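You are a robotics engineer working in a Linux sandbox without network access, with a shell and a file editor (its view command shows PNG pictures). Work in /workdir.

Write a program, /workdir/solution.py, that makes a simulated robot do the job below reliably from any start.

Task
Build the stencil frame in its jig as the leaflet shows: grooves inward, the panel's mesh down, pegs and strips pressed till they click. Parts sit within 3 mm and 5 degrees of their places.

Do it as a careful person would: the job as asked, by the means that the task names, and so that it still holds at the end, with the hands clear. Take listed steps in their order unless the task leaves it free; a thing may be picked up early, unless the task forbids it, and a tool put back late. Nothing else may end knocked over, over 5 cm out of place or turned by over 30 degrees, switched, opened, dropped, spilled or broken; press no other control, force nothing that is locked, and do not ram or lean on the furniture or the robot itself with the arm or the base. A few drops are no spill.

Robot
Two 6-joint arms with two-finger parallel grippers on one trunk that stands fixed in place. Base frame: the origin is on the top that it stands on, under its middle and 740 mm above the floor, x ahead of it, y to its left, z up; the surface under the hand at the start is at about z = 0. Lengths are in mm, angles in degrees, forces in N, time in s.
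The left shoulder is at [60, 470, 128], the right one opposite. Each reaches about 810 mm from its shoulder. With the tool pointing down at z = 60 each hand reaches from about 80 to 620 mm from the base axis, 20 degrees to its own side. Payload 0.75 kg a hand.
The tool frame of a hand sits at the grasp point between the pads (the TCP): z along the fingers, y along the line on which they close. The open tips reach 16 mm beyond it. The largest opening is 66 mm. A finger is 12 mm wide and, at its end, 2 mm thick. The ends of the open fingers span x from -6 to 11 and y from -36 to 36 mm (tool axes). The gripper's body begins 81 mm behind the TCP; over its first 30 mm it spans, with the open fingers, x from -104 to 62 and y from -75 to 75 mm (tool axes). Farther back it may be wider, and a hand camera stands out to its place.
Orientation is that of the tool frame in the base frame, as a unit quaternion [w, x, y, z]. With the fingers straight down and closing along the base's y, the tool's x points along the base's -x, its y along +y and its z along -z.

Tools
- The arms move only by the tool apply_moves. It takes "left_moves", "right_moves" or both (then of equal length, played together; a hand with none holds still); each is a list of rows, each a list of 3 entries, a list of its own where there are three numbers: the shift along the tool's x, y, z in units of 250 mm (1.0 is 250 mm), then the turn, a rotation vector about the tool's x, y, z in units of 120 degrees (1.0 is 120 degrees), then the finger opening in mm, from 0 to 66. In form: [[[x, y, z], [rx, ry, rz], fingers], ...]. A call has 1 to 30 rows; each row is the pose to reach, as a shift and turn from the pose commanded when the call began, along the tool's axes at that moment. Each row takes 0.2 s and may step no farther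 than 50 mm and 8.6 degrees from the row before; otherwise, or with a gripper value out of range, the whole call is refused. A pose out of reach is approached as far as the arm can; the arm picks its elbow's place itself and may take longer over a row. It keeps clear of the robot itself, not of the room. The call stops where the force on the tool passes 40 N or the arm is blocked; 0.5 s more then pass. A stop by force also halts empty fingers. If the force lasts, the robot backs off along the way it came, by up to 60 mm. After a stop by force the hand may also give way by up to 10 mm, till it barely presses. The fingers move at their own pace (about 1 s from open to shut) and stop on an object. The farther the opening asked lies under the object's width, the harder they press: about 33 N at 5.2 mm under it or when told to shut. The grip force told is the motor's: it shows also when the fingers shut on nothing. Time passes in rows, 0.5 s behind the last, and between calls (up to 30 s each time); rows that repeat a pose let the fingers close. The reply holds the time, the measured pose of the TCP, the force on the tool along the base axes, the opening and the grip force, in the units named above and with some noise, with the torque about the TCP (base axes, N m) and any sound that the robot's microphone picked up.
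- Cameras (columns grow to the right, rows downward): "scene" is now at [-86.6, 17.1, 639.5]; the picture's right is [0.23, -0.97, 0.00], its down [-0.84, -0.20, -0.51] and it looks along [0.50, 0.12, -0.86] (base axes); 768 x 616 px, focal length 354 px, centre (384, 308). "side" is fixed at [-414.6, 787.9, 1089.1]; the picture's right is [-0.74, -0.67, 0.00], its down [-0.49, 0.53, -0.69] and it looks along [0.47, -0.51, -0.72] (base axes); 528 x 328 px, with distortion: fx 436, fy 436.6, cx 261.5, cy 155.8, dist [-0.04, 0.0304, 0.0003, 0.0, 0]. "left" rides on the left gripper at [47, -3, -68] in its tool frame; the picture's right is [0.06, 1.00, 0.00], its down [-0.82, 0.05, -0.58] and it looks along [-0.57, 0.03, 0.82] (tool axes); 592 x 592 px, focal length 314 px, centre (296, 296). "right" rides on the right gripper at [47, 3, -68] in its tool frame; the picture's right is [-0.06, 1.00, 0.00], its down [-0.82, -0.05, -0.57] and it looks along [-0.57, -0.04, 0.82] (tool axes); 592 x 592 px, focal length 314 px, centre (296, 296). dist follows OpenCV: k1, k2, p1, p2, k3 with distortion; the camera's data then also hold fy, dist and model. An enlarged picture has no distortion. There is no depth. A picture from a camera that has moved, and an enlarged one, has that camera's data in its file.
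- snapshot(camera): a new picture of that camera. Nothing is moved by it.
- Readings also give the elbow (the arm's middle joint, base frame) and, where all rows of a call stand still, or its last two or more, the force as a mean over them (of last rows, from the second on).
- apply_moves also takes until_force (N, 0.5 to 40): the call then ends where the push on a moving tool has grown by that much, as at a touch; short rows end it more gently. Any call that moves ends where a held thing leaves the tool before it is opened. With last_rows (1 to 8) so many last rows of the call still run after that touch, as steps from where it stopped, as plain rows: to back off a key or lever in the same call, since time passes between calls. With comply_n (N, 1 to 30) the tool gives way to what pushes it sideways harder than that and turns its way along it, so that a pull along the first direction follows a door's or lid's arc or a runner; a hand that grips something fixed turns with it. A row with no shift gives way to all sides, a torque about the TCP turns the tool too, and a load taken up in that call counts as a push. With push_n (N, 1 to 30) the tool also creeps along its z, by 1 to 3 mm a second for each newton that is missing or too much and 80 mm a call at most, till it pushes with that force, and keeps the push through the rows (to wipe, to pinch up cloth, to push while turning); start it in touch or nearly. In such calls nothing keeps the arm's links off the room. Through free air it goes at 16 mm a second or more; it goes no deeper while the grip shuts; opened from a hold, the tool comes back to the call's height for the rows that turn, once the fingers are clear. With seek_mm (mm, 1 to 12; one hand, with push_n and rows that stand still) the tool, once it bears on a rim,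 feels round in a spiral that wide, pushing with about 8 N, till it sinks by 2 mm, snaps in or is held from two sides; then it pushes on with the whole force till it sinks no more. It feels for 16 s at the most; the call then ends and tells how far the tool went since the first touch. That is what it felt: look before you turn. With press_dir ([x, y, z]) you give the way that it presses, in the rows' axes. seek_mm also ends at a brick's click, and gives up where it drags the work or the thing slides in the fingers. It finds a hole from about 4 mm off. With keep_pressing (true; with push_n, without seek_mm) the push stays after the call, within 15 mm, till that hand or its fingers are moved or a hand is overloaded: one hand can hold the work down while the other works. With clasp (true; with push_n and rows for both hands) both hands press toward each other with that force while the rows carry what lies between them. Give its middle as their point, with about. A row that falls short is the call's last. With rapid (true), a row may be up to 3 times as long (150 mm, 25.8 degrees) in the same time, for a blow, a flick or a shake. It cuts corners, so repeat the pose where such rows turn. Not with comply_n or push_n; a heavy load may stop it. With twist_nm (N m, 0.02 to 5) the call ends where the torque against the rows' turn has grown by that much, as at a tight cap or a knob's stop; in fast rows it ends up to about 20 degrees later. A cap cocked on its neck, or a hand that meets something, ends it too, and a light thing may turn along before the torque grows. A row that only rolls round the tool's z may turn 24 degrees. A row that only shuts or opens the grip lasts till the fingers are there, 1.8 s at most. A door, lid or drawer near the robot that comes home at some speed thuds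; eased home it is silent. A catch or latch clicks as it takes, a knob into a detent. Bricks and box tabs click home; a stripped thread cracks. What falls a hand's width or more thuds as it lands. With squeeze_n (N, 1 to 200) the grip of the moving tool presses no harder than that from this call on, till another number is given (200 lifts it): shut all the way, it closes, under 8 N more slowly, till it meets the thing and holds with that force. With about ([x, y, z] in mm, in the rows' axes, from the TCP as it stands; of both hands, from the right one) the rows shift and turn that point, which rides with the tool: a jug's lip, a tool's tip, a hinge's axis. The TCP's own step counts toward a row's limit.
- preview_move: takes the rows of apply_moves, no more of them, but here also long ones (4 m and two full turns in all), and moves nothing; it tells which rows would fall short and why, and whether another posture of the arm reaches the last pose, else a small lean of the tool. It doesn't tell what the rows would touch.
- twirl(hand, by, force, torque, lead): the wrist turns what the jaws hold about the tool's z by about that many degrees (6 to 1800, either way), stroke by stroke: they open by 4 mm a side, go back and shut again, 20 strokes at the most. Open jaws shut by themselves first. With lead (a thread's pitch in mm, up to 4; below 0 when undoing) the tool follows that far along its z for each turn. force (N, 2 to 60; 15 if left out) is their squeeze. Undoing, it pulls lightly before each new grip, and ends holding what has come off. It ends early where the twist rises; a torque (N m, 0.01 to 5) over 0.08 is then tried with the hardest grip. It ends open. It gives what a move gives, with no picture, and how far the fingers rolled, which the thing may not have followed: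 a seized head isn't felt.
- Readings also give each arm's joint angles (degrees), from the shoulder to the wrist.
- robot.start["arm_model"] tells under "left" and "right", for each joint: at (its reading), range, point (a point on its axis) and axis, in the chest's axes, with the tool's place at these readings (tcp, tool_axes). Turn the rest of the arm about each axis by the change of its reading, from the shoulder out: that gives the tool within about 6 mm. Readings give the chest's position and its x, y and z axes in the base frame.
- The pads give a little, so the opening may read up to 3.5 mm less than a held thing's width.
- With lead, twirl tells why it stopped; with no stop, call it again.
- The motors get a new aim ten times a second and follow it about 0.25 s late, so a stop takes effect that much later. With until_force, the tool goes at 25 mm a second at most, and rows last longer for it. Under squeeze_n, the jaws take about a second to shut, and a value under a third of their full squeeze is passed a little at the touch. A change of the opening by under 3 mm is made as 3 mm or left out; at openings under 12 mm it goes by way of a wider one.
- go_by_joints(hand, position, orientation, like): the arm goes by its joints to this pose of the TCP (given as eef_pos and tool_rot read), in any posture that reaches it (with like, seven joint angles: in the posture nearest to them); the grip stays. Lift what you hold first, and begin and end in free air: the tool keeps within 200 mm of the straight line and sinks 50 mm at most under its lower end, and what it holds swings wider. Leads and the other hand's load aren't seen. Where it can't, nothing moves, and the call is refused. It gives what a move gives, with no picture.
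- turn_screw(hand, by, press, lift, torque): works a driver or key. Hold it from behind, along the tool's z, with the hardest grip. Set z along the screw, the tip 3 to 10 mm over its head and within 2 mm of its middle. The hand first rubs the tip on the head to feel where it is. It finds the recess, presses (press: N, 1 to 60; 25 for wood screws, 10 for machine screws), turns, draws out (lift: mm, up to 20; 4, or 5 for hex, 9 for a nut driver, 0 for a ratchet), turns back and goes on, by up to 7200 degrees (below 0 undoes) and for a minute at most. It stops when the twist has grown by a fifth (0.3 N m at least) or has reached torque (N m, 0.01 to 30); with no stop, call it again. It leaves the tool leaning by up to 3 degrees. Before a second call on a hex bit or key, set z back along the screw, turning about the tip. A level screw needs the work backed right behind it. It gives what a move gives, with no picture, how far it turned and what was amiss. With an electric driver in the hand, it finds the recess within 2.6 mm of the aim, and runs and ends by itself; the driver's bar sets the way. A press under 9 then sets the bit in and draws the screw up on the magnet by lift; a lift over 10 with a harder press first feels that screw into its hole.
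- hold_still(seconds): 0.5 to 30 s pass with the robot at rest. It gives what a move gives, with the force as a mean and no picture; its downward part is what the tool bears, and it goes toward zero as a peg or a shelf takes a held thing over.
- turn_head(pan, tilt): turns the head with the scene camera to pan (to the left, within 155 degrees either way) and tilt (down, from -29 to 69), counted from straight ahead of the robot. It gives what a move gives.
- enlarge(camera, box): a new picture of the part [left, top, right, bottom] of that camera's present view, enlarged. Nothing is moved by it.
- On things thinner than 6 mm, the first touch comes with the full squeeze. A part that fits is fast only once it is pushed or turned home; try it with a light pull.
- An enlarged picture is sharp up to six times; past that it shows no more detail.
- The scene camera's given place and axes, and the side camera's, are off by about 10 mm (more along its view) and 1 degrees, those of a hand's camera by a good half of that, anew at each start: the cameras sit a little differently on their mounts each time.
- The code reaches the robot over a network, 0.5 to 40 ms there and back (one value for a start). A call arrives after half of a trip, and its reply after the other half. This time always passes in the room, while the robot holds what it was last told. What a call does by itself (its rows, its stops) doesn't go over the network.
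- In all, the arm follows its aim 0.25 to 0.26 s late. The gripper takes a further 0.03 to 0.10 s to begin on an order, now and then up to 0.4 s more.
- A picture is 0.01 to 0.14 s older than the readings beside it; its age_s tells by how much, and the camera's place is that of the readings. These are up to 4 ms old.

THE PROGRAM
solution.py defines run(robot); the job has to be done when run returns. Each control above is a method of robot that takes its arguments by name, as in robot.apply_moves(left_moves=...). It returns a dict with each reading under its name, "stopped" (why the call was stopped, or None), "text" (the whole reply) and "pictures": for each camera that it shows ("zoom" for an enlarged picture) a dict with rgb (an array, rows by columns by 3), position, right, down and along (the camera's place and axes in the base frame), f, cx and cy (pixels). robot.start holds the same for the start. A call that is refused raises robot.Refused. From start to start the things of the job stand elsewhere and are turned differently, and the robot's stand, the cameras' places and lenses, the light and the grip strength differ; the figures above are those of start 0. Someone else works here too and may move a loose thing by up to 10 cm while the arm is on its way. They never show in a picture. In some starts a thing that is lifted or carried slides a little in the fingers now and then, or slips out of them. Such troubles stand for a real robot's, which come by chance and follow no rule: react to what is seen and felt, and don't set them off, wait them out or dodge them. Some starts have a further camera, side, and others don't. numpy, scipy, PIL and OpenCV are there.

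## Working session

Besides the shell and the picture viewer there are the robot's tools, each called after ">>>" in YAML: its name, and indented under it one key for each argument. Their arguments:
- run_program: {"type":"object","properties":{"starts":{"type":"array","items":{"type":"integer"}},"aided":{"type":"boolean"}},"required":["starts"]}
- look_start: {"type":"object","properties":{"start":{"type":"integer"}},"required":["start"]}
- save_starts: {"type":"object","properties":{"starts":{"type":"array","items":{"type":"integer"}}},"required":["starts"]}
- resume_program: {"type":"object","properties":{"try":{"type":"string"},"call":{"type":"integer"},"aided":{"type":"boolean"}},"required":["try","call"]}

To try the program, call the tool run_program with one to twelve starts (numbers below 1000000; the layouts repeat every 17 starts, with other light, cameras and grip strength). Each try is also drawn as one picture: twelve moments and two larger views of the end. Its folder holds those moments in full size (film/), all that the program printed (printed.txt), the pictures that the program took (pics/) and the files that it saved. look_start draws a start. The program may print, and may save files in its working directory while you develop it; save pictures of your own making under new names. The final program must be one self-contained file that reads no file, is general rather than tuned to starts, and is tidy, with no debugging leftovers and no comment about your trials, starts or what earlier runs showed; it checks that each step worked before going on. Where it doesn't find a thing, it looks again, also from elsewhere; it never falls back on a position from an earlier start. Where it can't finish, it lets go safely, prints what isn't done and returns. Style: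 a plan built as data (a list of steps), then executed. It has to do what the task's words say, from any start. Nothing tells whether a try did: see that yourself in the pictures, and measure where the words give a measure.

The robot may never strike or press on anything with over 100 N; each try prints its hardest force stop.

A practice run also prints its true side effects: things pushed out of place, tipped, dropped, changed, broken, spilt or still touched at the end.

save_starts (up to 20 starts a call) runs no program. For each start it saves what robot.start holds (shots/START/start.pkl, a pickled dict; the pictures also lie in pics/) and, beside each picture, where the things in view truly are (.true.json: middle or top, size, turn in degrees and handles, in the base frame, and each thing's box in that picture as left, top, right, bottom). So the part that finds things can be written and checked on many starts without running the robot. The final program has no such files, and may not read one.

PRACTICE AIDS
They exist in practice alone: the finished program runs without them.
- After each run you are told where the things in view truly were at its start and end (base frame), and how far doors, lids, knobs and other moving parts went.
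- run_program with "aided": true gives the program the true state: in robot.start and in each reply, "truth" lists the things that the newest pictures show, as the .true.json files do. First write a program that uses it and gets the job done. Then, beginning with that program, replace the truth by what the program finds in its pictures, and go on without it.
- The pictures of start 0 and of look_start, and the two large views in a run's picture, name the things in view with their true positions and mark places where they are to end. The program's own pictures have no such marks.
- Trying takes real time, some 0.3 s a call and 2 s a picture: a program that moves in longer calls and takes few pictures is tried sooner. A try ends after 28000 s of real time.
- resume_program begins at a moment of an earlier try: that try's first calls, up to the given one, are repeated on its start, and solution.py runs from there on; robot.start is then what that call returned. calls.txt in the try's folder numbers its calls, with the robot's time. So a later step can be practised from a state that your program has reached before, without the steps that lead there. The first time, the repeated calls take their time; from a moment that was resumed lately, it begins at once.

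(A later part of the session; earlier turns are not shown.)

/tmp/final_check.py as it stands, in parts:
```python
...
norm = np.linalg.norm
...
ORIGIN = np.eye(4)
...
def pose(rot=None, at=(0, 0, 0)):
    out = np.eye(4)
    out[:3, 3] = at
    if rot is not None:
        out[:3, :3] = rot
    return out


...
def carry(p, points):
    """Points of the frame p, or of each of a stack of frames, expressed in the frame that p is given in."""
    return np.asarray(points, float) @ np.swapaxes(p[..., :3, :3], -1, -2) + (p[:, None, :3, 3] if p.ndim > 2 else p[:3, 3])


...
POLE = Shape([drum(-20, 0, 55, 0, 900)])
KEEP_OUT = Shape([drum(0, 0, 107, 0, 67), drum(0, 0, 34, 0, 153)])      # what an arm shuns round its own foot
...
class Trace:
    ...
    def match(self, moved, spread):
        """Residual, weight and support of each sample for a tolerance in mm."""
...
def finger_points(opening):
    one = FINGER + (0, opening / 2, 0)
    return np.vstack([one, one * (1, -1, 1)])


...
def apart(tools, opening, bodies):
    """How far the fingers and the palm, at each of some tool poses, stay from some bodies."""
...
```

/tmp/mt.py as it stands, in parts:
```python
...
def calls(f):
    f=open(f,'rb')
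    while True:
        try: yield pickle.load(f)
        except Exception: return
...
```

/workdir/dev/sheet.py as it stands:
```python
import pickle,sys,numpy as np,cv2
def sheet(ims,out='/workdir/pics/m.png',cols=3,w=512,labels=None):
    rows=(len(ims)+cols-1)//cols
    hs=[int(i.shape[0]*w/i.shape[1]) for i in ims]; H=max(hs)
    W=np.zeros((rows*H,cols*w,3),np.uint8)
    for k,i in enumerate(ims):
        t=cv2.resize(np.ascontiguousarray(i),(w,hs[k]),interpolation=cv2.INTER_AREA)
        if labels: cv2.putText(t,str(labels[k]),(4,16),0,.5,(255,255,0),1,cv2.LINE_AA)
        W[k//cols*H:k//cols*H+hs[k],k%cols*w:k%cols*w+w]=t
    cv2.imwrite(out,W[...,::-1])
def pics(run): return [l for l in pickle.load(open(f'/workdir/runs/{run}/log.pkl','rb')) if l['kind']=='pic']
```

```bash
cd /workdir && cat exp/log.py && cat src/g_hand.py && python3 - <<'E'
import pickle
c=pickle.load(open('runs/029_start142/calls.pkl','rb'))
print(type(c),len(c))
for n in (753,754,768,769,783,784,799,800):
    x=c[n]
    print(n,[ (k if not isinstance(k,dict) else k.get('text','')[:400] if 'text' in k else list(k)) for k in x])
E
```

```text
import pickle as _pickle, time as _time, traceback as _traceback
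np.set_printoptions(precision=2, suppress=True, linewidth=190)
_OUT = [None]
def _mb(): return __import__('resource').getrusage(0).ru_maxrss >> 10
def say(*a):
    if a[0] == 'STEP': a += (_mb(),)
    if _OUT[0] is None: _OUT[0] = open('out.txt', 'w')
    print(*[round(float(x), 2) if isinstance(x, (float, np.floating)) else x for x in a], file=_OUT[0], flush=True)
class _Logged:
    def __init__(s, r):
        s.r = r; s.start = r.start; s.Refused = r.Refused; s.n = 0; s.f = open('calls.pkl', 'wb'); s.clock = 0; s.put('start', {}, r.start)
    def put(s, name, kw, rep):
        if isinstance(rep, dict):
            s.clock = rep.get('clock', s.clock)
            rep = dict(rep, pictures={k: dict(p, rgb=cv2.imencode('.png', p['rgb'])[1] if name == 'start' else None) for k, p in (rep.get('pictures') or {}).items()})
        _pickle.dump((name, kw, rep), s.f); s.f.flush()
    def __getattr__(s, name):
        def call(**kw):
            try: rep = getattr(s.r, name)(**kw)
            except s.Refused as e: s.put(name, kw, str(e)); say('REFUSED', name, e); raise
            s.n += 1; s.put(name, kw, rep)
            if rep.get('stopped'): say('  STOP', s.n, rep['stopped'][:95])
            if rep.get('heard'): say('  HEARD', s.n, rep['heard'])
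            return rep
        return call
ROBOT = [None]
def _wrap(f):
    def run(robot):
        ROBOT[0] = r = _Logged(robot); t = _time.time()
        try: f(r)
        except BaseException: say(_traceback.format_exc())
        say('END calls', r.n, 'clock', r.clock, 'wall', _time.time() - t, 'cpu', _time.process_time(), 'MB', _mb())
    return run
_SHOWN = [0]
def show(traces):
    _SHOWN[0] += 1; ims = []
    for v in dict.fromkeys(t.view for t in traces):
        im = (255 * (v.rgb / 255.) ** .7).astype(np.uint8)
        for t in traces:
            if t.count and t.view is v:
                for p, q in zip(t.pixel, t.match(np.zeros(t.count), .3)[2]): cv2.circle(im, tuple((p * 16).round().astype(int).tolist()), 14, (0, 255, 0) if q > .3 else (255, 0, 0), -1, cv2.LINE_AA, 4)
        ims.append(cv2.resize(im, (592 * im.shape[1] // im.shape[0], 592)))
    cv2.imwrite(f'fit{_SHOWN[0]:03d}.jpg', np.hstack(ims)[..., ::-1])
    return f'#{_SHOWN[0]}@{ROBOT[0].n}'
def blame(e):
    return [(f.name, f.lineno) for f in _traceback.extract_tb(e.__traceback__)[1:]] if isinstance(e, Trouble) else _traceback.format_exc()
run = _wrap(run)
# ---------------------------------------------------------------- driving one arm

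SAG = np.array([0, 0.21, 0.12, 0.65, 0.5, 0])               # degrees for each N m of the arm's weight
STICKING = np.array([0.18, 0.62, 0.58, 0.2, 0.3, 0.27])     # degrees that a joint trails its command
SCATTER = np.array([0.1, 0.14, 0.2, 0.15, 0.18, 0.18])      # how exactly a joint goes where it is sent
STIFFNESS = np.array([3.3, 3.3, 4.1, 1.5, 1.5, 0.8])        # N m for each degree
JOINT_SETS = np.array(list(itertools.product((False, True), repeat=6)))[1:]
WIDE = 66.0
STAND_BACK = 55     # a gripper comes and goes along its fingers for so many mm


def back(distance):
    """A move of the tool backward along its fingers."""
    return pose(at=(0, 0, -distance))


class Trouble(Exception):
    """A step did not go as planned."""


class Hand:
    """One arm: keeps track of its command, and makes up for the sag and friction of its joints."""

    def __init__(self, robot, name):
        self.robot, self.name = robot, name
        self.side = 1 if name == 'left' else -1
        self.signs = np.array([-1, 1, 1, -1, 1, -1]) if name == 'left' else np.ones(6)
        self.nominal = self.arm = Arm(self.side)
        self.told_mount = self.nominal.mount        # the camera's place on the hand, as its pictures tell it
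        self.learnt = np.zeros((2, 6))
        self.sightings, self.tint = [], np.ones(3)
        self.held, self.grip = None, ORIGIN         # the part in the fingers, and the tool's pose in that part's frame
        self.width = 0                              # the opening at which it was gripped
        self.clicked = False
        self.read(robot.start)
        self.asked = WIDE if self.opening > 60 else float(self.opening)
        self.command, self.sure = self.nominal.tool(self.q), False

    def read(self, reply):
        """Takes the joint angles that agree best with all readings."""
        self.reply = reply
        q = np.delete(reply[self.name + '_joint angles'], 2) * self.signs
        told = pose(Rotation.from_quat(np.roll(reply[self.name + '_tool_rot'], -1)).as_matrix(), reply[self.name + '_eef_pos'])
        trust = np.array([1, 1, 1, 1.2, 1.2, 1.2])
        rows = np.vstack([self.nominal.slopes(q) * trust[:, None], 1.6 * np.eye(6)])
        self.q = q + np.linalg.lstsq(rows, np.r_[gap(self.nominal.tool(q), told) * trust, np.zeros(6)], rcond=None)[0]
        self.opening = reply[self.name + '_grip_width']
        self.clicked |= any(word in str(reply.get('heard')) for word in ('snap', 'click'))

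    @property
    def tool(self):
        return self.arm.tool(self.q)

    def gripper(self):
        """The shapes of the gripper, each with its pose."""
        return [(fingers_at(round(self.opening * 2) * 5), self.tool), (PALM, self.tool)]

    def picture(self, zoom=1):
        """A view from the hand's camera, at the place where the arm's model puts it."""
        if zoom == 1:
            picture = self.robot.snapshot(camera=self.name)['pictures'][self.name]
            self.picture_size = np.array(picture['rgb'].shape[1::-1])
        else:
            box = np.outer((1 - 1 / zoom, 1 + 1 / zoom), self.picture_size / 2).astype(int)
            picture = self.robot.enlarge(camera=self.name, box=box.ravel().tolist())['pictures']['zoom']
        view = View(picture, tint=self.tint)
        self.q = self.nominal.joints(view.told @ inverse(self.told_mount))
        view.posture, view.camera = self.q, self.tool @ self.arm.mount
        view.hiding = [(self.gripper()[0][0], inverse(self.arm.mount), 1.5)]
        return view

    def gauge_mount(self):
        """Compares the readings of the arm at rest with the place that its camera tells."""
        mounts = []
        for _ in range(5):
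            self.read(self.robot.hold_still(seconds=0.5))
            mounts.append(inverse(self.nominal.tool(self.q)) @ self.picture().told)
        self.told_mount = nudged(mounts[0], gap(mounts[0], np.array(mounts)).mean(0))
        self.read(self.reply)

    def trail(self, q, way):
        """How far the joints end from their command after going up (1), down (-1) or nowhere (0)."""
        weight = self.nominal.weight_on_joints(q)
        sticking = STICKING + np.abs(weight) * (0, 0.087, 0, 0.1, 0.1, 0)
        return SAG * weight - way * sticking + (self.learnt[0] * (1 - way) + self.learnt[1] * (1 + way)) / 2

    def learn(self, goal, way, gain):
        miss = np.clip(self.q - goal, -1, 1)
        self.learnt = np.clip(self.learnt + gain * miss * [way < 0, way > 0], -1, 1)

    def anchor(self, q):
        """Goes to a posture in free air by a call that leaves no doubt about the command."""
        command = self.nominal.tool(q)
        self.read(self.robot.go_by_joints(hand=self.name, position=command[:3, 3].tolist(),
                                          orientation=np.roll(Rotation.from_matrix(command[:3, :3]).as_quat(), 1).tolist(),
                                          like=np.insert(q * self.signs, 2, 0).tolist()))
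        self.command, self.sure = command, not self.reply['stopped']

    def make_sure(self):
        if not self.sure:
            with contextlib.suppress(self.robot.Refused):
                self.anchor(self.q - self.trail(self.q, 0))

    def send(self, commands):
        """Plays commanded joint angles, one set a row. Tells whether they ran to their end."""
        if not np.isfinite(commands).all():
            raise Trouble(f'the {self.name} arm cannot reach there')
        poses = [self.command]
        for goal in self.nominal.tool(np.array(commands)):
            step = gap(poses[-1], goal)
            count = math.ceil(max(norm(step[:3]) / 48, norm(step[3:]) / 8.2, 1))
            poses += [nudged(poses[-1], step * (i + 1) / count) for i in range(count)]
        for first in range(1, len(poses), 21):
            batch = np.array(poses[first:first + 21])
            rows = [[(s[:3, 3] / 250).tolist(), (turn_vec(s[:3, :3]) / 120).tolist(), self.asked]
                    for s in inverse(self.command) @ batch]
            self.read(self.robot.apply_moves(**{self.name + '_moves': rows}))
            self.command, cut_short = batch[-1], self.reply['stopped'] or 'out of reach' in self.reply['text']
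            if cut_short:
                say('  SHORT', self.robot.n, self.q) if not self.reply['stopped'] else 0
                self.command, self.sure = self.nominal.tool(self.q - self.trail(self.q, 0)), False
            if self.held and abs(self.opening - self.width) > 4:
                raise Trouble(f'the {self.held.kind} has slipped in the fingers')
            if cut_short:
                return False
        return True

    def follow(self, path, rest=0):
        """Takes the joints through the postures of a path, one a row."""
        path = np.array(path)
        moves = np.diff(np.vstack([self.q, path]), axis=0)
        ways = np.sign(moves) * (np.abs(np.cumsum(moves[::-1], 0)[::-1]) + np.abs(np.cumsum(moves, 0)) > 0.2)
        commands = path - self.trail(path, ways)
        done = self.send(list(commands) + [commands[-1]] * rest)
        if done and np.abs(self.q - path[-1]).max() < 1.5:
            self.learn(path[-1], ways[-1], 0.3)
        return done

    def line(self, goal, step=25):
        """The postures along the straight way to a pose of the tool, slowing toward its end."""
        way = gap(self.tool, goal)
        count = math.ceil(max(norm(way[:3]) / step, norm(way[3:]) / 5, 1)) + 1
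        shares = np.minimum((np.arange(count) + 1) / (count - 0.7), 1)
        return self.arm.joints(np.array([nudged(self.tool, way * share) for share in shares]))

    def slide(self, goal, step=25, rest=0):
        path = self.line(goal, step) if np.isfinite(goal).all() else None
        if path is None or joint_room(path).min() < -8:
            raise Trouble(f'the {self.name} arm cannot go that way')
        return self.follow(path, rest)

    def creep(self, command, rows):
        """Changes the commanded joint angles evenly over some rows."""
        start = self.nominal.joints(self.command)
        return self.send([start + (command - start) * min(i / rows, 1) for i in range(1, rows + 2)])

    def ease(self, step, rows):
        """Turns some joints slowly by a step, and leaves the others where they stick."""
        goal = self.q + step - self.trail(self.q + step, np.sign(step))
        return self.creep(np.where(step != 0, goal, self.nominal.joints(self.command)), rows)

    def bear_down(self, tool, point, forces, lowest, leeway):
        """Pushes a point of the tool down, ever harder, till it clicks, is low enough or slides off. Gives the height reached."""
        for force in forces:
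            astray = carry(self.tool, point) - carry(tool, point)
            if norm(astray[:2]) > leeway:
                break
            aim = self.arm.joints(shifted(tool, np.r_[astray[:2] / 2, min(astray[2], 0)]))
            bend = -np.degrees(self.arm.slopes(aim, point)[2]) / 1000 * force / STIFFNESS
            before = carry(self.tool, point)[2]
            went = self.creep(aim + bend - self.trail(aim, np.clip(bend / 0.2, -1, 1)), 3)
            say('    push', self.name, force, carry(self.tool, point) - (*carry(tool, point)[:2], lowest), self.reply[self.name + '_ft_force'], self.clicked)
            if not went:
                return before
            if self.clicked or carry(self.tool, point)[2] < lowest:
                break
        reached = carry(self.tool, point)[2]
        self.creep(self.q - self.trail(self.q, 0), 2)
        return reached

    def set_fingers(self, opening, rest=0):
        self.asked = float(np.clip(opening, 0, WIDE))
        return self.send([self.nominal.joints(self.command)] * (1 + rest))

    def settle(self, goal, point, slack, tries=10):
        """Brings a point of the tool to its goal by the fewest and finest joints. Gives what is left, in slacks; inf if blocked."""
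        for attempt in range(tries + 1):
            miss = gap(self.tool @ pose(at=point), goal @ pose(at=point)) / slack
            left = max(norm(miss[:2]), np.abs(miss[2:]).max())
            if norm((miss * slack)[:3]) > 12:
                say('  FAR', miss * slack)
                return math.inf
            if left < 1 + 0.1 * attempt or attempt == tries:
                return left
            slopes = self.arm.slopes(self.q, point) / np.array(slack)[:, None]
            best = math.inf, np.zeros(6)
            for used in JOINT_SETS:
                step = np.zeros(6)
                step[used] = np.linalg.lstsq(slopes[:, used], miss, rcond=None)[0]
                cost = norm(miss - slopes @ step) ** 2 + 0.4 * norm(slopes * SCATTER * used) ** 2
                if cost < best[0] and np.abs(step).max() < 4:
                    best = cost, step
            aim, way = self.q + best[1], np.sign(best[1])
            if not self.send([aim - self.trail(aim, way)] * 3):
                return math.inf
            self.learn(aim, way, 0.5)
<class 'tuple'> 3Traceback (most recent call last):
  File "<stdin>", line 5, in <module>
IndexError: tuple index out of range
```

```bash
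cd /workdir && cat src/j_room.py src/e_arm.py; grep -n "KEEP_OUT\|PEDESTALS\|POLE" src/c_parts.py
```

```text
# ---------------------------------------------------------------- keeping clear

FINGER = make_fingers(0).skin(3)
FINGER = np.vstack([FINGER[FINGER[:, 2] > -12], make_fingers(0).skin(9)])
FINGER = FINGER[FINGER[:, 1] >= 0]
PALM_SKIN = PALM.skin(22)
ARM_RADIUS = 45
FOREARM_SHAPE = Shape([drum(0, 0, ARM_RADIUS, -30, FOREARM + 30)], step=50)
MARGIN = 25     # the room that a hand keeps on its ways
SKIM = 13       # how high a load is carried over what stands on the table
DROOP = 0.15    # and how much higher for each mm that it stands out from the fingers


def finger_points(opening):
    one = FINGER + (0, opening / 2, 0)
    return np.vstack([one, one * (1, -1, 1)])


def forearm_points(arm, postures):
    elbow, wrist, _ = arm.chain(postures)
    return wrist[:, None] + (elbow - wrist)[:, None] * np.linspace(0, 1, 6)[:, None]


def distance_from(bodies, points):
    """How far each row of points stays from some bodies."""
    flat = points.reshape(-1, 3)
    return np.min([shape.distance(carry(inverse(at), flat)) for shape, at in bodies], 0).reshape(points.shape[:2]).min(1, initial=np.inf)


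def apart(tools, opening, bodies):
    """How far the fingers and the palm, at each of some tool poses, stay from some bodies."""
    out = np.full((2, len(tools)), np.inf)
    for shape, at in bodies:
        local = inverse(at) @ tools
        near = np.flatnonzero(shape.distance(carry(local, np.array([[0, 0, -107]]))[:, 0]) < 215)
        for row, points in zip(out, (finger_points(opening), PALM_SKIN)):
            if len(near):
                distance = shape.distance(carry(local[near], points).reshape(-1, 3)).reshape(len(near), -1).min(1)
                row[near] = np.minimum(row[near], distance)
    return out


class Room:
    """The terrain and the tall things around it, with the margins that the parts of an arm keep from them."""

    def __init__(self, terrain, posts):
        self.terrain, self.posts = terrain, posts

    @functools.lru_cache(maxsize=8)
    def wider(self, margin):
        return self.terrain.grown(margin)

    def for_fingers(self, tools, opening, margin):
        return self.wider(margin).clearance(carry(tools, finger_points(opening)))

    def for_arm(self, arm, postures, opening):
        """For each posture, the height to spare under the palm and the forearm, and the room beside the tall things."""
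        tools, forearm = arm.tool(postures), forearm_points(arm, postures)
        under = np.minimum(self.wider(12).clearance(carry(tools, PALM_SKIN)), self.wider(ARM_RADIUS).clearance(forearm) - ARM_RADIUS)
        return np.array([under, np.minimum(apart(tools, opening, self.posts).min(0), distance_from(self.posts, forearm) - ARM_RADIUS) - 6])

    def for_travel(self, hand, postures, bodies=()):
        """The same for a whole hand and its load, and beside some more bodies."""
        tools = hand.arm.tool(postures)
        opening = max(hand.opening, hand.asked)
        beside = apart(tools, opening, bodies).min(0)
        if bodies:
            beside = np.minimum(beside, distance_from(bodies, forearm_points(hand.arm, postures)) - ARM_RADIUS)
        rooms = [self.for_arm(hand.arm, postures, opening), (self.for_fingers(tools, opening, 12), beside)]
        if hand.held:
            skin = carry(inverse(hand.grip), hand.held.shape.skin(10))
            load = carry(tools, skin)
            droop = DROOP * np.maximum(norm(skin, axis=1) - 30, 0)
            rooms.append((self.wider(12).clearance(load - np.outer(droop, UP)), distance_from([*self.posts, *bodies], load)))
        return np.min(rooms, 0)


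def rows_through(arm, postures, pace=1.0):
    """Rows along straight ways, in joint angles, from posture to posture; gentle at both ends."""
    postures = np.array(postures)
    fine = np.vstack([np.linspace(a, b, 25)[:-1] for a, b in zip(postures, postures[1:])] + [postures[-1:]])
    tools = arm.tool(fine)
    steps = gap(tools[:-1], tools[1:])
    cost = np.max([norm(steps[:, :3], axis=1) / 40, norm(steps[:, 3:], axis=1) / 7, np.abs(np.diff(fine, axis=0)).max(1) / 12], 0)
    length = np.r_[0, np.cumsum(cost / pace + 1e-9)]
    pitch = np.r_[0.5, np.ones(max(math.ceil(length[-1] - 1.3), 0)), 0.55, 0.25]
    marks = np.cumsum(pitch) / pitch.sum() * length[-1]
    return np.array([np.interp(marks, length, joint) for joint in fine.T]).T


def raised(arm, q, height, drawn_in):
    """A posture whose tool is higher and nearer to the shoulder; by the shoulder alone if need be."""
    tool = arm.tool(q)
    straight = arm.joints(shifted(tool, height * UP + drawn_in * unit((arm.foot - tool)[:3, 3] * (1, 1, 0))))
    if joint_room(straight) > 2 and np.abs(straight - q).max() < 70:
        return straight
    return np.maximum(q - (0, height / 7, 0, 0, 0, 0), np.minimum(q, JOINT_RANGE[0]))


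def withdrawn(arm, q, distance):
    """A posture whose tool is drawn back along its fingers, if there is one."""
    behind = arm.joints(arm.tool(q) @ back(distance))
    return behind if joint_room(behind) > 0 and np.abs(behind - q).max() < 70 else q


def moved(first, second):
    """How far tools move over the table; a degree of turn counts as a millimetre."""
    steps = gap(first, second)
    return norm(steps[:, :2], axis=1) + norm(steps[:, 3:], axis=1)


def skimming(hand, goal, room):
    """The way to a posture, no higher over the table than need be; a load that slips has not far to fall."""
    fine = np.vstack([hand.q, rows_through(hand.arm, [hand.q, goal], 0.3)])
    tools = hand.arm.tool(fine)
    gone = np.r_[0, np.cumsum(moved(tools[:-1], tools[1:]))]
    needed = tools[:, 2, 3] + SKIM + 4 - room.for_travel(hand, fine)[0]
    heights = (needed - 0.4 * np.abs(gone - gone[:, None])).max(1)
    heights = np.maximum(heights, np.interp(gone, gone[[0, -1]] + (0, 1e-6), tools[[0, -1], 2, 3]))
    low = hand.arm.joints(shifted(tools, np.outer(heights - tools[:, 2, 3], UP)))
    return [hand.q, *low, goal] if joint_room(low).min() > -1 and np.abs(low - fine).max() < 60 else None


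def ways_to(hand, goal, room, detours, least_lift):
    """Ways to a posture, the plainest first: the postures to pass, the room to keep under and beside the hand, and the pace."""
    low = hand.held and not least_lift and skimming(hand, goal, room)
    if low:
        yield low, (SKIM, MARGIN), 0.55
    lifts = [lift for lift in ((0, 0), (35, 0), (70, 0), (40, 60), (120, 0), (90, 120), (190, 0), (190, 120)) if lift[0] >= least_lift]
    for margin, via, drawn_back, lift in itertools.product((MARGIN, MARGIN / 2, MARGIN / 5), [[]] + [[q] for q in detours], (0, 80), lifts):
        first, last = (withdrawn(hand.arm, q, drawn_back) for q in (hand.q, goal))
        yield [hand.q, first] + [raised(hand.arm, q, *lift) for q in [first, *via, last]] + [last, goal], (margin, margin), 0.8 if hand.held else 1


def route(hand, goal, room, bodies, detours, least_lift):
    """Rows that take a hand to a posture clear of everything, or None. From a tight end it has to go straight up."""
    ends = np.array([hand.q, goal])
    spares = np.minimum(room.for_travel(hand, ends, bodies) - 3, 8).T[..., None]
    for postures, margins, pace in ways_to(hand, goal, room, detours, least_lift):
        checked = rows_through(hand.arm, postures, 0.4)
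        tools, wanted = hand.arm.tool(checked), np.outer(margins, np.ones(len(checked)))
        for end, spare in zip(hand.arm.tool(ends), spares):
            aside, away = moved(end, tools), norm(tools[:, :3, 3] - end[:3, 3], axis=1)
            wanted = np.min([wanted, spare + 2 * aside, np.maximum(spare, 0) + away * margins[1] / 150], 0)
            wanted[0, (aside < 5) & (tools[:, 2, 3] > end[2, 3] - 1)] = -np.inf
        if (room.for_travel(hand, checked, bodies) >= wanted).all():
            return rows_through(hand.arm, postures, pace)
    return None


def into_the_open(hand, room, bodies, rng):
    """Small steps that take a hand out of a tight corner, each to where there is more room both under and beside it."""
    path = [hand.q]
    for _ in range(12):
        steps = rng.normal(0, 1, (300, 6)) * (1, 1, 1.5, 3, 3, 3) * (np.arange(300) > 0)[:, None]
        spare = np.minimum(room.for_travel(hand, path[-1] + steps, bodies), MARGIN + 5)
        allowed = (spare >= spare[:, :1]).all(0) & (joint_room(path[-1] + steps) >= min(joint_room(path[-1]), 0))
        gains = np.where(allowed, (spare - spare[:, :1]).sum(0) - norm(steps, axis=1) / 3, 0)
        if gains.max() < 1:
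            break
        path.append(path[-1] + steps[gains.argmax()])
    return path[1:]
# ---------------------------------------------------------------- arm kinematics

SHOULDER = np.array([60, 470, 128.])        # of the left arm; the right one is its mirror image
UPPER_ARM, UPPER_BEND = math.hypot(59.55, 300), math.degrees(math.atan2(59.55, 300))
FOREARM, HAND_LENGTH = 300.0, 199.74
JOINT_RANGE = np.array([[-120, -70, 20, -165, 14, -170], [120, 66, 168, 165, 121, 170.]])
CAMERA_MOUNT = {1: pose(turn((-28.08, -26.45, 83.6)), (45.7, -4.3, -68.65)),
                -1: pose(turn((-26.87, -28.56, 90.22)), (46.88, 3.48, -68.25))}
ERROR_SIZE = np.r_[0.5, 0.5, 0.6, 1.5, 1.5, 1.5,        # joint zeros
                   14, 14, 2, 0.2, 0.2, 1.0,            # place of the arm's foot beside the jig
                   1.5, 0.8, 1.2,                       # link lengths
                   0.4, 0.4, 0.4, 0.25, 0.25, 0.25,     # fingers on the wrist
                   4, 4, 4, 0.7, 0.7, 0.7]              # camera on the hand


def rotations(axis, angles):
    """A stack of rotations about one coordinate axis."""
    c, s = np.cos(np.radians(angles)), np.sin(np.radians(angles))
    out = np.zeros(np.shape(angles) + (3, 3))
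    i, j = (axis + 1) % 3, (axis + 2) % 3
    out[..., axis, axis], out[..., i, i], out[..., j, j], out[..., i, j], out[..., j, i] = 1, c, c, -s, s
    return out


class Arm:
    """Joint angles to tool poses and back, for stacks of them, with the given errors of build."""

    def __init__(self, side, base=ORIGIN, errors=0 * ERROR_SIZE):
        self.side, self.base, self.errors = side, base, errors
        self.zeros = errors[:6]
        self.foot = nudged(base @ pose(at=SHOULDER * (1, side, 1)), errors[6:12])
        self.stand_off, self.upper, self.fore = errors[12:15] + (0, UPPER_ARM, FOREARM)
        self.tip = nudged(pose(at=(0, 0, HAND_LENGTH)), errors[15:21])
        self.mount = nudged(CAMERA_MOUNT[side], errors[21:])

    def chain(self, q):
        """Elbow, wrist and tool pose."""
        q = np.asarray(q, float) + self.zeros
        waist = rotations(2, q[..., 0])
        elbow = waist[..., 0] * self.stand_off + (waist @ rotations(1, q[..., 1] + UPPER_BEND))[..., 2] * self.upper
        fore = waist @ rotations(1, q[..., 1] + q[..., 2])
        wrist = np.zeros(q.shape[:-1] + (4, 4))
        wrist[..., :3, :3] = fore @ rotations(2, q[..., 3]) @ rotations(1, q[..., 4]) @ rotations(2, q[..., 5])
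        wrist[..., :3, 3], wrist[..., 3, 3] = elbow + fore[..., 2] * self.fore, 1
        wrist = self.foot @ wrist
        return carry(self.foot, elbow), wrist[..., :3, 3], wrist @ self.tip

    def tool(self, q):
        return self.chain(q)[2]

    def joints(self, tool):
        """The angles with the elbow up and the wrist bent down; NaN where the arm is too short."""
        wrist = inverse(self.foot) @ tool @ inverse(self.tip)
        x, y, z = np.moveaxis(wrist[..., :3, 3], -1, 0)
        out = np.hypot(x, y) - self.stand_off
        cosine = (out ** 2 + z ** 2 - self.upper ** 2 - self.fore ** 2) / (2 * self.upper * self.fore)
        bend = np.arccos(np.where(np.abs(cosine) < 1, cosine, np.nan))
        lift = np.arctan2(out, z) - np.arctan2(self.fore * np.sin(bend), self.upper + self.fore * cosine)
        waist, lift, bend = np.degrees(np.arctan2(y, x)), np.degrees(lift), np.degrees(bend)
        w = rotations(1, -lift - bend) @ rotations(2, -waist) @ wrist[..., :3, :3]
        hand = np.degrees([np.arctan2(w[..., 1, 2], w[..., 0, 2]), np.arccos(np.clip(w[..., 2, 2], -1, 1)),
                           np.arctan2(w[..., 2, 1], -w[..., 2, 0])])
        return np.stack([waist, lift - UPPER_BEND, bend + UPPER_BEND, *hand], -1) - self.zeros

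    def slopes(self, q, point=(0, 0, 0)):
        """How a point of the tool shifts and turns for a degree of each joint."""
        tools = self.tool(q + np.vstack([np.zeros(6), 0.01 * np.eye(6)])) @ pose(at=point)
        return gap(tools[0], tools[1:]).T / 0.01

    def weight_on_joints(self, q):
        """The torque of gravity on each joint, in N m."""
        elbow, wrist, tool = self.chain(q[..., None, :] + np.vstack([np.zeros(6), 0.01 * np.eye(6)]))
        energy = 7.9 * elbow[..., 2] + 7.9 * wrist[..., 2] + 3.5 * tool[..., 2, 3]
        return (energy[..., :1] - energy[..., 1:]) / 1000 / math.radians(0.01)


def joint_room(q):
    """Degrees to the nearest joint limit; below 0 for postures that can't be taken."""
    return np.nan_to_num(np.minimum(q - JOINT_RANGE[0], JOINT_RANGE[1] - q).min(-1), nan=-99)


def calibrated(arm, sightings):
    """The arm whose errors explain best where its camera was found: joint angles, pose and covariance for each."""
    q, found = np.array([s[0] for s in sightings]), np.array([s[1] for s in sightings])
    floor = np.diag([0.25, 0.25, 0.25, 0.06, 0.06, 0.06]) ** 2
    whiten = np.array([np.linalg.inv(np.linalg.cholesky(3 * s[2] + floor)) for s in sightings])

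    def misses(errors):
        tried = Arm(arm.side, arm.base, errors)
        return (whiten @ gap(tried.tool(q) @ tried.mount, found)[..., None])[..., 0]

    errors, weight = arm.errors, np.ones(len(q))
    for _ in range(3):
        miss = misses(errors)
        slope = np.stack([(miss - misses(errors + d)) / 0.01 for d in np.diag(ERROR_SIZE) * 0.01], -1)
        for _ in range(4):
            normal = np.eye(len(errors)) + np.einsum('n,nij,nik->jk', weight, slope, slope)
            step = np.linalg.solve(normal, np.einsum('n,nij,ni->j', weight, slope, miss) - errors / ERROR_SIZE)
            weight = 1 / (1 + ((miss - slope @ step) ** 2).sum(1) / 15)
        errors = errors + step * ERROR_SIZE
    return Arm(arm.side, arm.base, errors)
97:PEDESTALS = Shape([drum(0, 0, 56, 0, 60)] + [drum(60, y, radius, 0, top) for y in (-470, 470)
99:POLE = Shape([drum(-20, 0, 55, 0, 900)])
100:KEEP_OUT = Shape([drum(0, 0, 107, 0, 67), drum(0, 0, 34, 0, 153)])      # what an arm shuns round its own foot
```

```bash
cd /workdir && cat dev/load.py; cat > dev/calls.py <<'E'
import pickle
def calls(run):
    f=open(f'runs/{run}/calls.pkl','rb'); out=[]
    while True:
        try: out.append(pickle.load(f))
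        except EOFError: return [c for c in out if isinstance(c[2],dict)]
E
python3 - <<'E'
import sys; sys.path.insert(0,'dev')
from calls import calls
c=calls('029_start142')
for n in (753,754,769,784,800):
    print(n,c[n][0],c[n][2]['text'][:330].replace('\n',' | '))
E
grep -c SHORT runs/02[2-9]_start*/out.txt | grep -v ":0"
```

```text
import glob,pickle,sys,time,json,os
_G=globals()
for _f in sorted(glob.glob('/workdir/src/*.py')): exec(compile(open(_f).read(),_f,'exec'),_G)
from sheet import sheet,pics
np.set_printoptions(precision=2,suppress=True,linewidth=170)
def draw(traces,k=1,gamma=.7,spread=.3):
    v=traces[0].view; im=(255*(v.rgb/255.)**gamma).astype(np.uint8)
    im=cv2.resize(im,None,fx=k,fy=k,interpolation=cv2.INTER_CUBIC)
    for t in traces:
        if not t.count or t.view is not v: continue
        s=t.match(np.zeros(t.count),spread)[2]
        for p,q in zip(t.pixel,s): cv2.circle(im,tuple((((p+.5)*k-.5)*16).round().astype(int).tolist()),20,(0,255,0) if q>.3 else (255,0,0),-1,cv2.LINE_AA,4)
    return im
def loadpic(f):
    d=json.load(open(f[:-4]+'.json')); d['rgb']=cv2.imread(f)[...,::-1].copy(); return d
def scene_tiles(s):
    return [loadpic(f) for f in sorted(glob.glob(f'/workdir/runs/0{"09" if s<12 else "10"}_start{s}/pics/*_zoom.png'))]
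def truth(s):
    T={}
    for f in glob.glob(f'/workdir/shots/{s}/pics/*.true.json'):
        for t in json.load(open(f))['things']: T[t['name'],tuple(t['centre'])]=t
    return list(T.values())
Y0={s:80 for s in range(17)}; Y0.update({3:30,4:30,5:180,13:180,6:-120,15:-120,16:-120,14:-20})
KIND={'long frame bar':'long bar','short frame bar':'short bar','stencil panel':'panel','corner peg':'peg','locking strip':'strip'}
def true_base(s): return inverse(pose(rot_z(-90),[370,Y0[s%17],0]))
753 apply_moves clock: 1254.0 | left_eef_pos: [311.1, 535.2, 299.7] | left_tool_rot: [0.001, -0.131, 0.991, 0.002] | left_ft_force: [9.1, 2.1, 5.9] | left_torque: [0.05, -0.29, -0.05] | left_grip_width: 65.8 | left_grasp_force: 0.0 | left_joint angles: [-14.4, -17.4, 0.0, 94.4, -0.2, 103.0, 0.5] | left_elbow: [27.9, 462.2, 432.0] | right_eef_pos: [174.0, -371.9,
754 apply_moves clock: 1255.2 | left_eef_pos: [311.1, 535.2, 299.7] | left_tool_rot: [0.001, -0.131, 0.991, 0.002] | left_ft_force: [9.3, 2.6, 5.3] | left_torque: [0.01, -0.28, -0.05] | left_grip_width: 65.8 | left_grasp_force: 0.0 | left_joint angles: [-14.4, -17.4, 0.0, 94.4, -0.2, 103.0, 0.5] | left_elbow: [27.9, 462.2, 432.0] | right_eef_pos: [168.6, -371.5,
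769 apply_moves clock: 1267.7 | left_eef_pos: [311.1, 535.2, 299.7] | left_tool_rot: [0.001, -0.131, 0.991, 0.002] | left_ft_force: [9.5, 2.4, 5.7] | left_torque: [0.01, -0.29, -0.06] | left_grip_width: 65.8 | left_grasp_force: 0.0 | left_joint angles: [-14.4, -17.4, 0.0, 94.4, -0.2, 103.0, 0.5] | left_elbow: [27.9, 462.2, 432.0] | right_eef_pos: [171.0, -369.5,
784 apply_moves clock: 1280.2 | left_eef_pos: [311.1, 535.2, 299.7] | left_tool_rot: [0.001, -0.131, 0.991, 0.002] | left_ft_force: [10.7, 1.6, 5.1] | left_torque: [-0.03, -0.29, -0.01] | left_grip_width: 65.8 | left_grasp_force: 0.0 | left_joint angles: [-14.4, -17.4, 0.0, 94.4, -0.2, 103.0, 0.5] | left_elbow: [27.9, 462.2, 432.0] | right_eef_pos: [169.5, -373.
800 apply_moves clock: 1296.3 | left_eef_pos: [311.1, 535.1, 299.8] | left_tool_rot: [0.001, -0.131, 0.991, 0.002] | left_ft_force: [9.4, 1.2, 5.4] | left_torque: [0.04, -0.31, -0.06] | left_grip_width: 65.8 | left_grasp_force: 0.0 | left_joint angles: [-14.4, -17.4, 0.0, 94.4, -0.2, 103.0, 0.5] | left_elbow: [27.9, 462.2, 432.0] | right_eef_pos: [165.0, -367.3,
runs/023_start105/out.txt:2
runs/023_start108/out.txt:6
runs/029_start142/out.txt:4
```

```bash
cd /workdir && python3 - <<'E'
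import sys,glob,re; sys.path.insert(0,'dev')
from calls import calls
c=calls('029_start142')
for n in (754,769,784,800):
    t=c[n][2]['text']
    print(n,[l for l in t.split('\n') if not re.match(r'(left|right|chest|clock|head)',l)], c[n][2]['right_eef_pos'],c[n][2]['right_tool_rot'],c[n][2]['right_elbow'],c[n][2]['right_ft_force'])
E
sed -n 85,100p src/c_parts.py; ls runs/029_start142/pics | tail -40 | tr '\n' ' '
```

```text
754 [] [168.6, -371.5, 33.2] [-0.268, 0.277, 0.92, -0.068] [97.0, -453.9, 431.0] [2.0, 0.5, 6.6]
769 [] [171.0, -369.5, 43.5] [-0.121, 0.267, 0.95, -0.11] [52.0, -476.0, 434.1] [1.4, -1.0, 6.4]
784 [] [169.5, -373.4, 35.7] [-0.271, 0.279, 0.919, -0.07] [96.0, -455.0, 431.0] [2.2, -0.6, 6.6]
800 [] [165.0, -367.3, 36.2] [0.124, 0.943, -0.269, -0.152] [67.9, -463.9, 434.0] [1.8, -0.1, 6.3]
          'panel': [pose(at=(0, 0, 33))],
          'strip': [pose(at=(x, y, 42.5)) for x in (45, -45) for y in (83.3 - SLOT_Y, SLOT_Y - 83.3)]
          + [pose(rot_z(90), (x, 0, 42.5)) for x in (113 - SLOT_Y, SLOT_Y - 113)]}
CORNERS, RACKS = make_corners(), make_racks()
JIG = Shape([block(-146, 146, -116, 116, BOARD_TOP, FLOOR, bevel=0.8)], colour='dark', step=8)
BOARD = Shape([block(-440, 440, -165, 165, 0, BOARD_TOP, bevel=0.8)], step=12)
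STATION = [(shape, ORIGIN) for shape in (CORNERS, JIG, RACKS, BOARD)]
LEAFLET = Solid(outline(-215, 215, 177, 380, 0), outline(-215, 215, 332, 380, 265), edged=False)
WALL = Solid(outline(-800, 800, 372, 400, 0), outline(-800, 800, 372, 400, 900), edged=False)
BACKDROP = Shape([LEAFLET, WALL], motley=[LEAFLET, WALL])
PALM = Shape([block(-22, 27, -76, 76, -112, -72), block(27, 63, -13, 13, -90, -58), block(-104, -22, -33, 33, -130, -81),
              block(-36, 36, -36, 36, -230, -112)], step=50)
PEDESTALS = Shape([drum(0, 0, 56, 0, 60)] + [drum(60, y, radius, 0, top) for y in (-470, 470)
                                             for radius, top in ((120, 10), (80, 78), (42, 170))], colour='black')
POLE = Shape([drum(-20, 0, 55, 0, 900)])
KEEP_OUT = Shape([drum(0, 0, 107, 0, 67), drum(0, 0, 34, 0, 153)])      # what an arm shuns round its own foot
865_zoom.json 865_zoom.png 866_zoom.json 866_zoom.png 867_zoom.json 867_zoom.png 868_zoom.json 868_zoom.png 869_zoom.json 869_zoom.png 870_zoom.json 870_zoom.png 873_right.json 873_right.png 879_right.json 879_right.png 883_right.json 883_right.png 884_zoom.json 884_zoom.png 889_right.json 889_right.png 890_zoom.json 890_zoom.png 904_zoom.json 904_zoom.png 905_zoom.json 905_zoom.png 906_zoom.json 906_zoom.png 907_zoom.json 907_zoom.png 908_zoom.json 908_zoom.png 909_zoom.json 909_zoom.png 910_zoom.json 910_zoom.png 911_zoom.json 911_zoom.png 
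```

View /workdir/runs/029_start142/film.png

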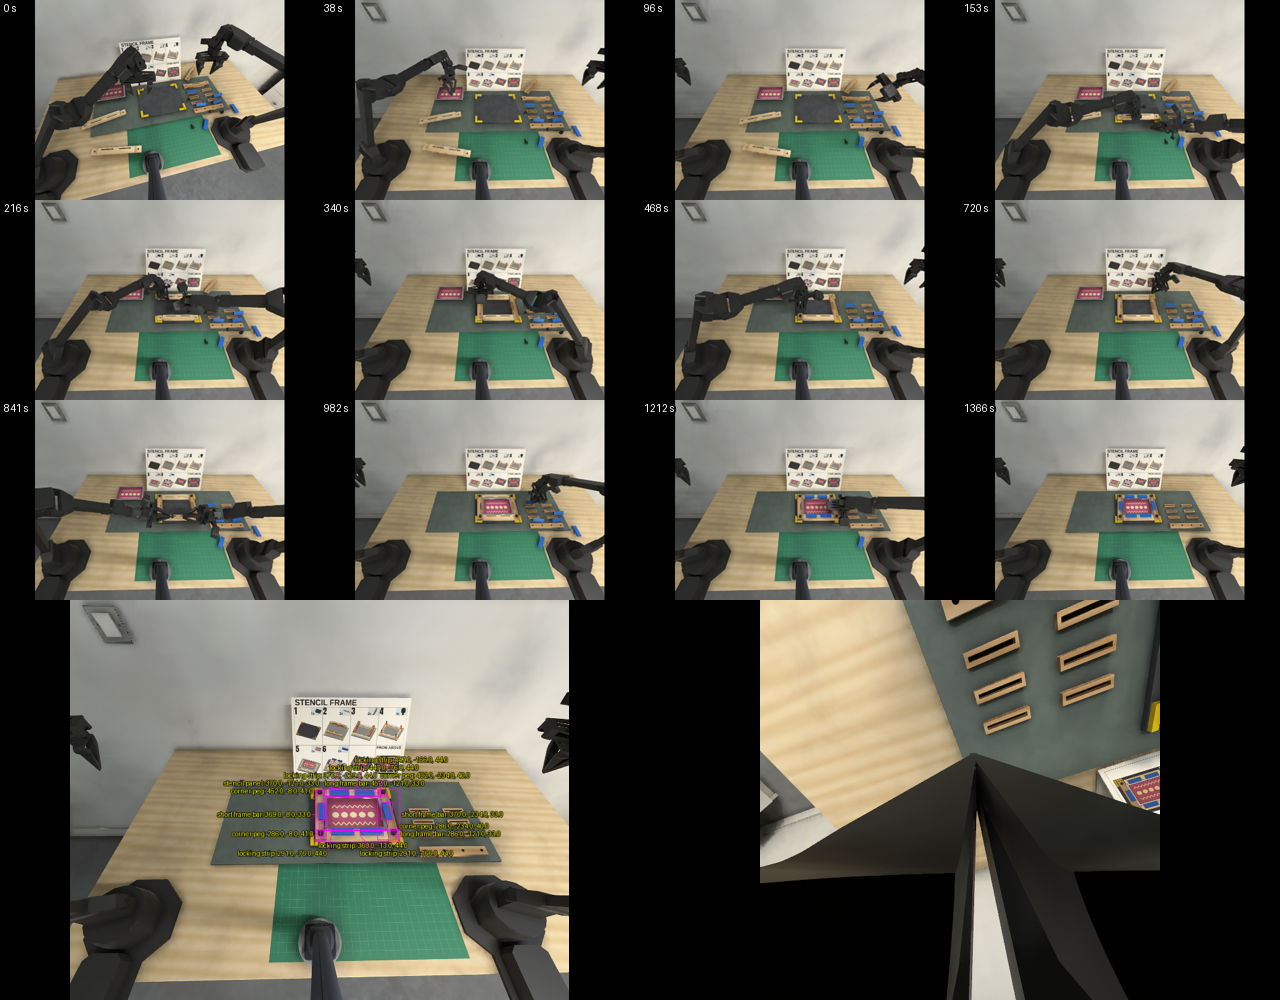

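```bash
cd /workdir && python3 - <<'E'
import sys,glob,re; sys.path.insert(0,'dev')
from calls import calls
c=calls('029_start142')
print(c[754][2]['text'][-500:])
print({k:v for k,v in c[754][2].items() if k not in('text','pictures','truth') and not k.startswith(('left','right'))})
E
ls dev exp
```

```text
rque: [-0.16, 0.27, 0.09]
right_grip_width: 37.0
right_grasp_force: 0.1
right_joint angles: [23.6, -3.6, 0.0, 143.3, 14.4, 70.3, 48.5]
right_elbow: [97.0, -453.9, 431.0]
right hand out of reach, approached as far as the arm can: row 3 (row 3: the arm would meet the robot's body; short by 7.0 mm and 0.0 degrees)
right joints allow a turn about the tool's z of: [20.0, 0.0]
chest position: [0.0, -0.0, 127.9]
chest axes: [[1.0, 0.0, 0.0], [0.0, 1.0, 0.0], [0.0, 0.0, 1.0]]
head pan, tilt: [0.1, 52.0]
{'stopped': None, 'clock': 1255.2, 'chest position': [0.0, -0.0, 127.9], 'chest axes': [[1.0, 0.0, 0.0], [0.0, 1.0, 0.0], [0.0, 0.0, 1.0]], 'head pan, tilt': [0.1, 52.0]}
dev:
__pycache__
armdata.pkl
armdata.py
armfit.py
armfit2.py
barpos.py
body.pkl
body.py
build.py
calls.py
chains.py
chaos_replay.py
drift.py
dry.py
dumplying.py
dumpviews.py
final.py
fits.py
geom.py
geomfit.py
heads_018_start0.pkl
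heads_018_start6.pkl
kin0.py
layouts.pkl
load.py
mkcells.py
mounts.py
panelrect.pkl
play.py
plot.py
rdry.py
replay.py
routes.py
sheet.py
shorts.py
station.pkl
stats.py
stiff.py
sub.py
t_cal.py
t_lying.py
t_plan.py
t_slid.py
t_survey.py
truthlog.py
views.py

exp:
body.py
chaos.py
e1.py
e2.py
log.py
resume.py
servo.py
steps.py
```

```bash
cd /workdir && cat exp/body.py dev/body.py; sed -n 1,84p src/c_parts.py | grep -n "def make_fingers" -A14
```

```text
def run(robot):
    import pickle
    rng = np.random.default_rng(0); out = []
    hands = [Hand(robot, n) for n in ('left', 'right')]
    for h in hands: h.anchor(Cell.parked(h))
    for hand, count, centre in ((hands[1], 520, (60, -470)), (hands[0], 100, (60, 470)), (hands[1], 130, (-20, 0))):
        q0 = Cell.parked(hand); n = 0
        while n < count:
            a = rng.uniform(-25, 85) * -hand.side if centre[1] else rng.uniform(-70, 20)
            out_dir = rot_z(a) @ X
            rot = turn(np.r_[rng.normal(0, 22, 2), 0]) @ rot_z(rng.uniform(0, 360)) @ DOWN
            z = rng.uniform(15, 60) if rng.uniform() < .6 else rng.uniform(60, 260)
            outer, inner = (pose(rot, np.r_[centre, z] + out_dir * r) for r in (270, 70))
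            q = hand.nominal.joints(outer)
            if joint_room(q) < 8: continue
            line = hand.nominal.joints(np.array([nudged(outer, gap(outer, inner) * s) for s in np.linspace(0, 1, 41)]))
            ok = np.cumprod((joint_room(line) > 0) & (np.abs(np.diff(line, axis=0, prepend=line[:1])).max(1) < 15)).sum()
            if ok < 15: continue
            path = list(np.linspace(q0, q, 9)[1:]) + [line[ok - 1]]
            poses = hand.nominal.tool(np.array(path))
            rows = [[(s[:3, 3] / 250).tolist(), (turn_vec(s[:3, :3]) / 120).tolist(), 40.0] for s in inverse(hand.command) @ poses]
            n += 1
            try: text = robot.preview_move(**{hand.name + '_moves': rows})['text']
            except robot.Refused as e: text = 'REFUSED ' + str(e)
            out.append((hand.side, centre, poses[-2], poses[-1], text))
    pickle.dump(out, open('body.pkl', 'wb'))
import sys; sys.path.insert(0,'/workdir/dev')
from load import *
import re,collections
D=pickle.load(open('/workdir/dev/body.pkl','rb'))
if __name__=='__main__':
    c=collections.Counter(re.sub(r'[-\d.]+','N',t)[:330] for *_,t in D)
    for k,v in c.most_common(6): print(v,k)
np.set_printoptions(precision=1,suppress=True,linewidth=200)
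B=[];OK=[]
for side,centre,a,b,t in D:
    m=re.match(r"\w+ hand would fall short: row 9 \(row 9: the arm would meet the robot's body; short by ([\d.]+) mm",t)
    if m:
        d=unit(a[:3,3]-b[:3,3]); B.append((side,centre,shifted(b,d*float(m.group(1)))))
    elif t.startswith('every row'): OK.append((side,centre,b))
def radial(side,centre,tool):
    p=carry(tool,PALM.skin(6)); f=carry(tool,finger_points(40)); r=norm(p[:,:2]-centre,axis=1); return p,r,f,norm(f[:,:2]-centre,axis=1)
if __name__=='__main__':
  print(len(B),len(OK))
  for pole in (0,1):
    print('pole' if pole else 'shoulder')
    rows=[]
    for side,centre,tool in B:
        if (centre[1]==0)!=pole: continue
        p,r,f,fr=radial(side,centre,tool); i=r.argmin(); q=Arm(side).joints(tool)
        rows.append([tool[2,3],r[i],p[i,2],fr.min(),f[fr.argmin(),2],q[1],q[2],q[4],q[5]])
    rows=np.array(rows); print(len(rows))
    for lo,hi in ((0,100),(100,130),(130,160),(160,200),(200,250),(250,500)):
        s=rows[(rows[:,2]>=lo)&(rows[:,2]<hi)]
        if len(s): print(lo,hi,len(s),'palm r',np.percentile(s[:,1],[0,10,50,90,100]),'finger r',np.percentile(s[:,3],[0,10,50,100]),'elbow',np.percentile(s[:,6],[0,50,100]))
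62:def make_fingers(opening):
63-    """Both fingers in the tool's axes; only the straight ends have edges that are fitted."""
64-    sections = [(16, -1.45, 8.45, 0, 2.1), (-24, -15, 16.9, 3.6, 17.4), (-38, -20, 29, 4.5, 23), (-81, -25, 29, 5, 26)]
65-    solids = []
66-    for side in (1, -1):
67-        cuts = [np.array(outline(x0, x1, y0 + opening / 2, y1 + opening / 2, z)) * (1, side, 1)
68-                for z, x0, x1, y0, y1 in sections]
69-        solids += [Solid(cuts[i + 1], cuts[i], edged=i == 0) for i in range(3)]
70-        solids[-3].edges = solids[-3].edges[4:]
71-    return Shape(solids, colour='black', step=1.0)
72-
73-
74-@functools.lru_cache(maxsize=None)
75-def fingers_at(tenths):
76-    return make_fingers(tenths / 10)
```

```bash
cd /workdir && cat > /tmp/b.py <<'E'
import sys; sys.path.insert(0,'/workdir/dev')
from body import *
from calls import calls
ex=[]
for run in ('029_start142','023_start105','023_start108'):
    for c in calls(run):
        t=c[2].get('text','')
        if "robot's body" in t:
            n='right' if 'right hand out' in t else 'left'
            r=c[2]; tool=pose(Rotation.from_quat(np.roll(r[n+'_tool_rot'],-1)).as_matrix(),r[n+'_eef_pos'])
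            ex.append((run,n,tool,r[n+'_grip_width']))
for run,n,tool,w in ex:
    s=1 if n=='left' else -1
    ko=[(KEEP_OUT,pose(at=(60,470*s,0)))]
    f=carry(tool,finger_points(w)); r=norm(f[:,:2]-(60,470*s),axis=1); i=r.argmin()
    print(run,n,tool[:3,3],w,apart(tool[None],w,ko).ravel(),apart(tool[None],66,ko).ravel(),apart(tool[None],w,[(POLE,ORIGIN)]).ravel(),f[i]-(60,470*s,0))
rows=[]
for side,centre,tool in B:
    if centre[1]==0: continue
    ko=[(KEEP_OUT,pose(at=(*centre,0)))]
    d=apart(tool[None],40,ko).ravel(); d66=apart(tool[None],66,ko).ravel()
    v=tool[:2,3]-centre
    rows.append([np.degrees(np.arctan2(-side*v[1],v[0])),tool[2,3],*d,d66[0]])
rows=np.array(rows)
for lo in range(-30,90,10):
    s=rows[(rows[:,0]>=lo)&(rows[:,0]<lo+10)&(rows[:,2]<rows[:,3])]
    if len(s): print(lo,len(s),np.percentile(s[:,2],[0,25,50,75,100]),np.percentile(s[:,4],[0,25,50,75,100]))
s=rows[rows[:,2]>=rows[:,3]]; print(np.percentile(s[:,3],[0,25,50,75,90,100]))
E
OMP_NUM_THREADS=1 python3 /tmp/b.py
```

```text
029_start142 right [ 168.6 -371.5   33.2] 37.0 [16.1 38. ] [ 3.3 38. ] [inf inf] [88.8 78.7 90. ]
029_start142 right [ 171.  -369.5   43.5] 37.0 [16.7 42.7] [ 4.4 42.7] [inf inf] [78.  86.9 95.8]
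029_start142 right [ 169.5 -373.4   35.7] 37.0 [15.7 39.4] [ 2.8 39.4] [inf inf] [90.  77.1 92.7]
029_start142 right [ 165.  -367.3   36.2] 37.0 [15.9 46.9] [ 3.6 46.9] [inf inf] [82.8 85.2 88.8]
023_start105 right [163.6 -65.6 172.2] 0.0 [inf inf] [inf inf] [ 54.  -42.1] [ 75.2 395.8 210.9]
023_start105 right [151.  -57.7 190.5] 0.0 [inf inf] [inf inf] [ 39.4 -50.6] [ 62.4 405.1 229.3]
023_start105 right [152.4 -43.3 207.6] 0.0 [inf inf] [inf inf] [ 36.6 -43.5] [ 62.4 418.  245. ]
023_start105 right [151.2 -40.8 224.3] 0.0 [inf inf] [inf inf] [ 34.6 -39.8] [ 60.8 420.9 261.4]
023_start108 right [ 164.7 -367.8   36.8] 37.1 [16.  47.9] [ 3.5 47.9] [inf inf] [82.8 85.4 89.8]
023_start108 right [ 164.1 -366.6   32.8] 37.1 [16.1 43.7] [ 3.7 43.7] [inf inf] [81.9 86.3 85.6]
023_start108 right [ 171.5 -369.2   39.3] 37.1 [15.6 42.4] [ 4.2 42.4] [inf inf] [76.6 88.2 90.7]
023_start108 right [ 172.  -374.2   37.1] 37.1 [15.7 39.4] [ 3.1 39.4] [inf inf] [90.7 75.9 93.3]
023_start108 right [ 171.1 -369.4   44. ] 37.1 [16.6 42.4] [ 4.4 42.4] [inf inf] [76.9 87.8 95.7]
023_start108 right [ 168.9 -372.    33.1] 37.1 [15.8 37.5] [ 3.  37.5] [inf inf] [88.4 78.7 89.8]
-30 14 [ 8.7 16.  20.4 23.1 27.3] [ 8.1 12.  13.6 15.  16.8]
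-20 28 [ 4.2 15.  20.3 24.6 30. ] [ 0.2  9.5 14.2 15.2 21.5]
-10 30 [ 2.3 11.5 15.6 20.1 32. ] [ 1.1  6.3  9.8 13.2 25.8]
0 28 [ 1.8 12.9 14.9 18.4 24.5] [ 2.1  8.1 10.6 13.2 21.3]
10 36 [ 1.3 11.2 17.7 21.7 27.7] [ 0.4  8.9 11.1 13.9 26.3]
20 30 [ 6.4 17.2 22.8 25.  27.6] [ 2.  13.1 14.1 15.  24. ]
30 25 [ 5.2 14.  20.3 23.8 26.9] [ 0.7 12.5 13.7 14.5 26.3]
40 27 [-0.9 13.3 19.7 24.4 27.2] [ 1.   9.1 14.  14.8 24.9]
50 21 [-3.  16.  18.3 22.  26.6] [-4.4  8.7 12.4 15.  17.7]
60 33 [ 3.4 12.4 15.5 16.9 24.3] [ 1.1  4.3  6.2  8.9 22.8]
70 20 [ 3.8  8.4 12.6 15.7 28.6] [ 2.9  5.3  7.2  9.8 25. ]
80 10 [-1.5  7.2 13.8 15.6 18. ] [-2.6  3.4  6.9  8.2 13.3]
[-9.3  6.7 11.7 16.5 21.8 26.2]
```

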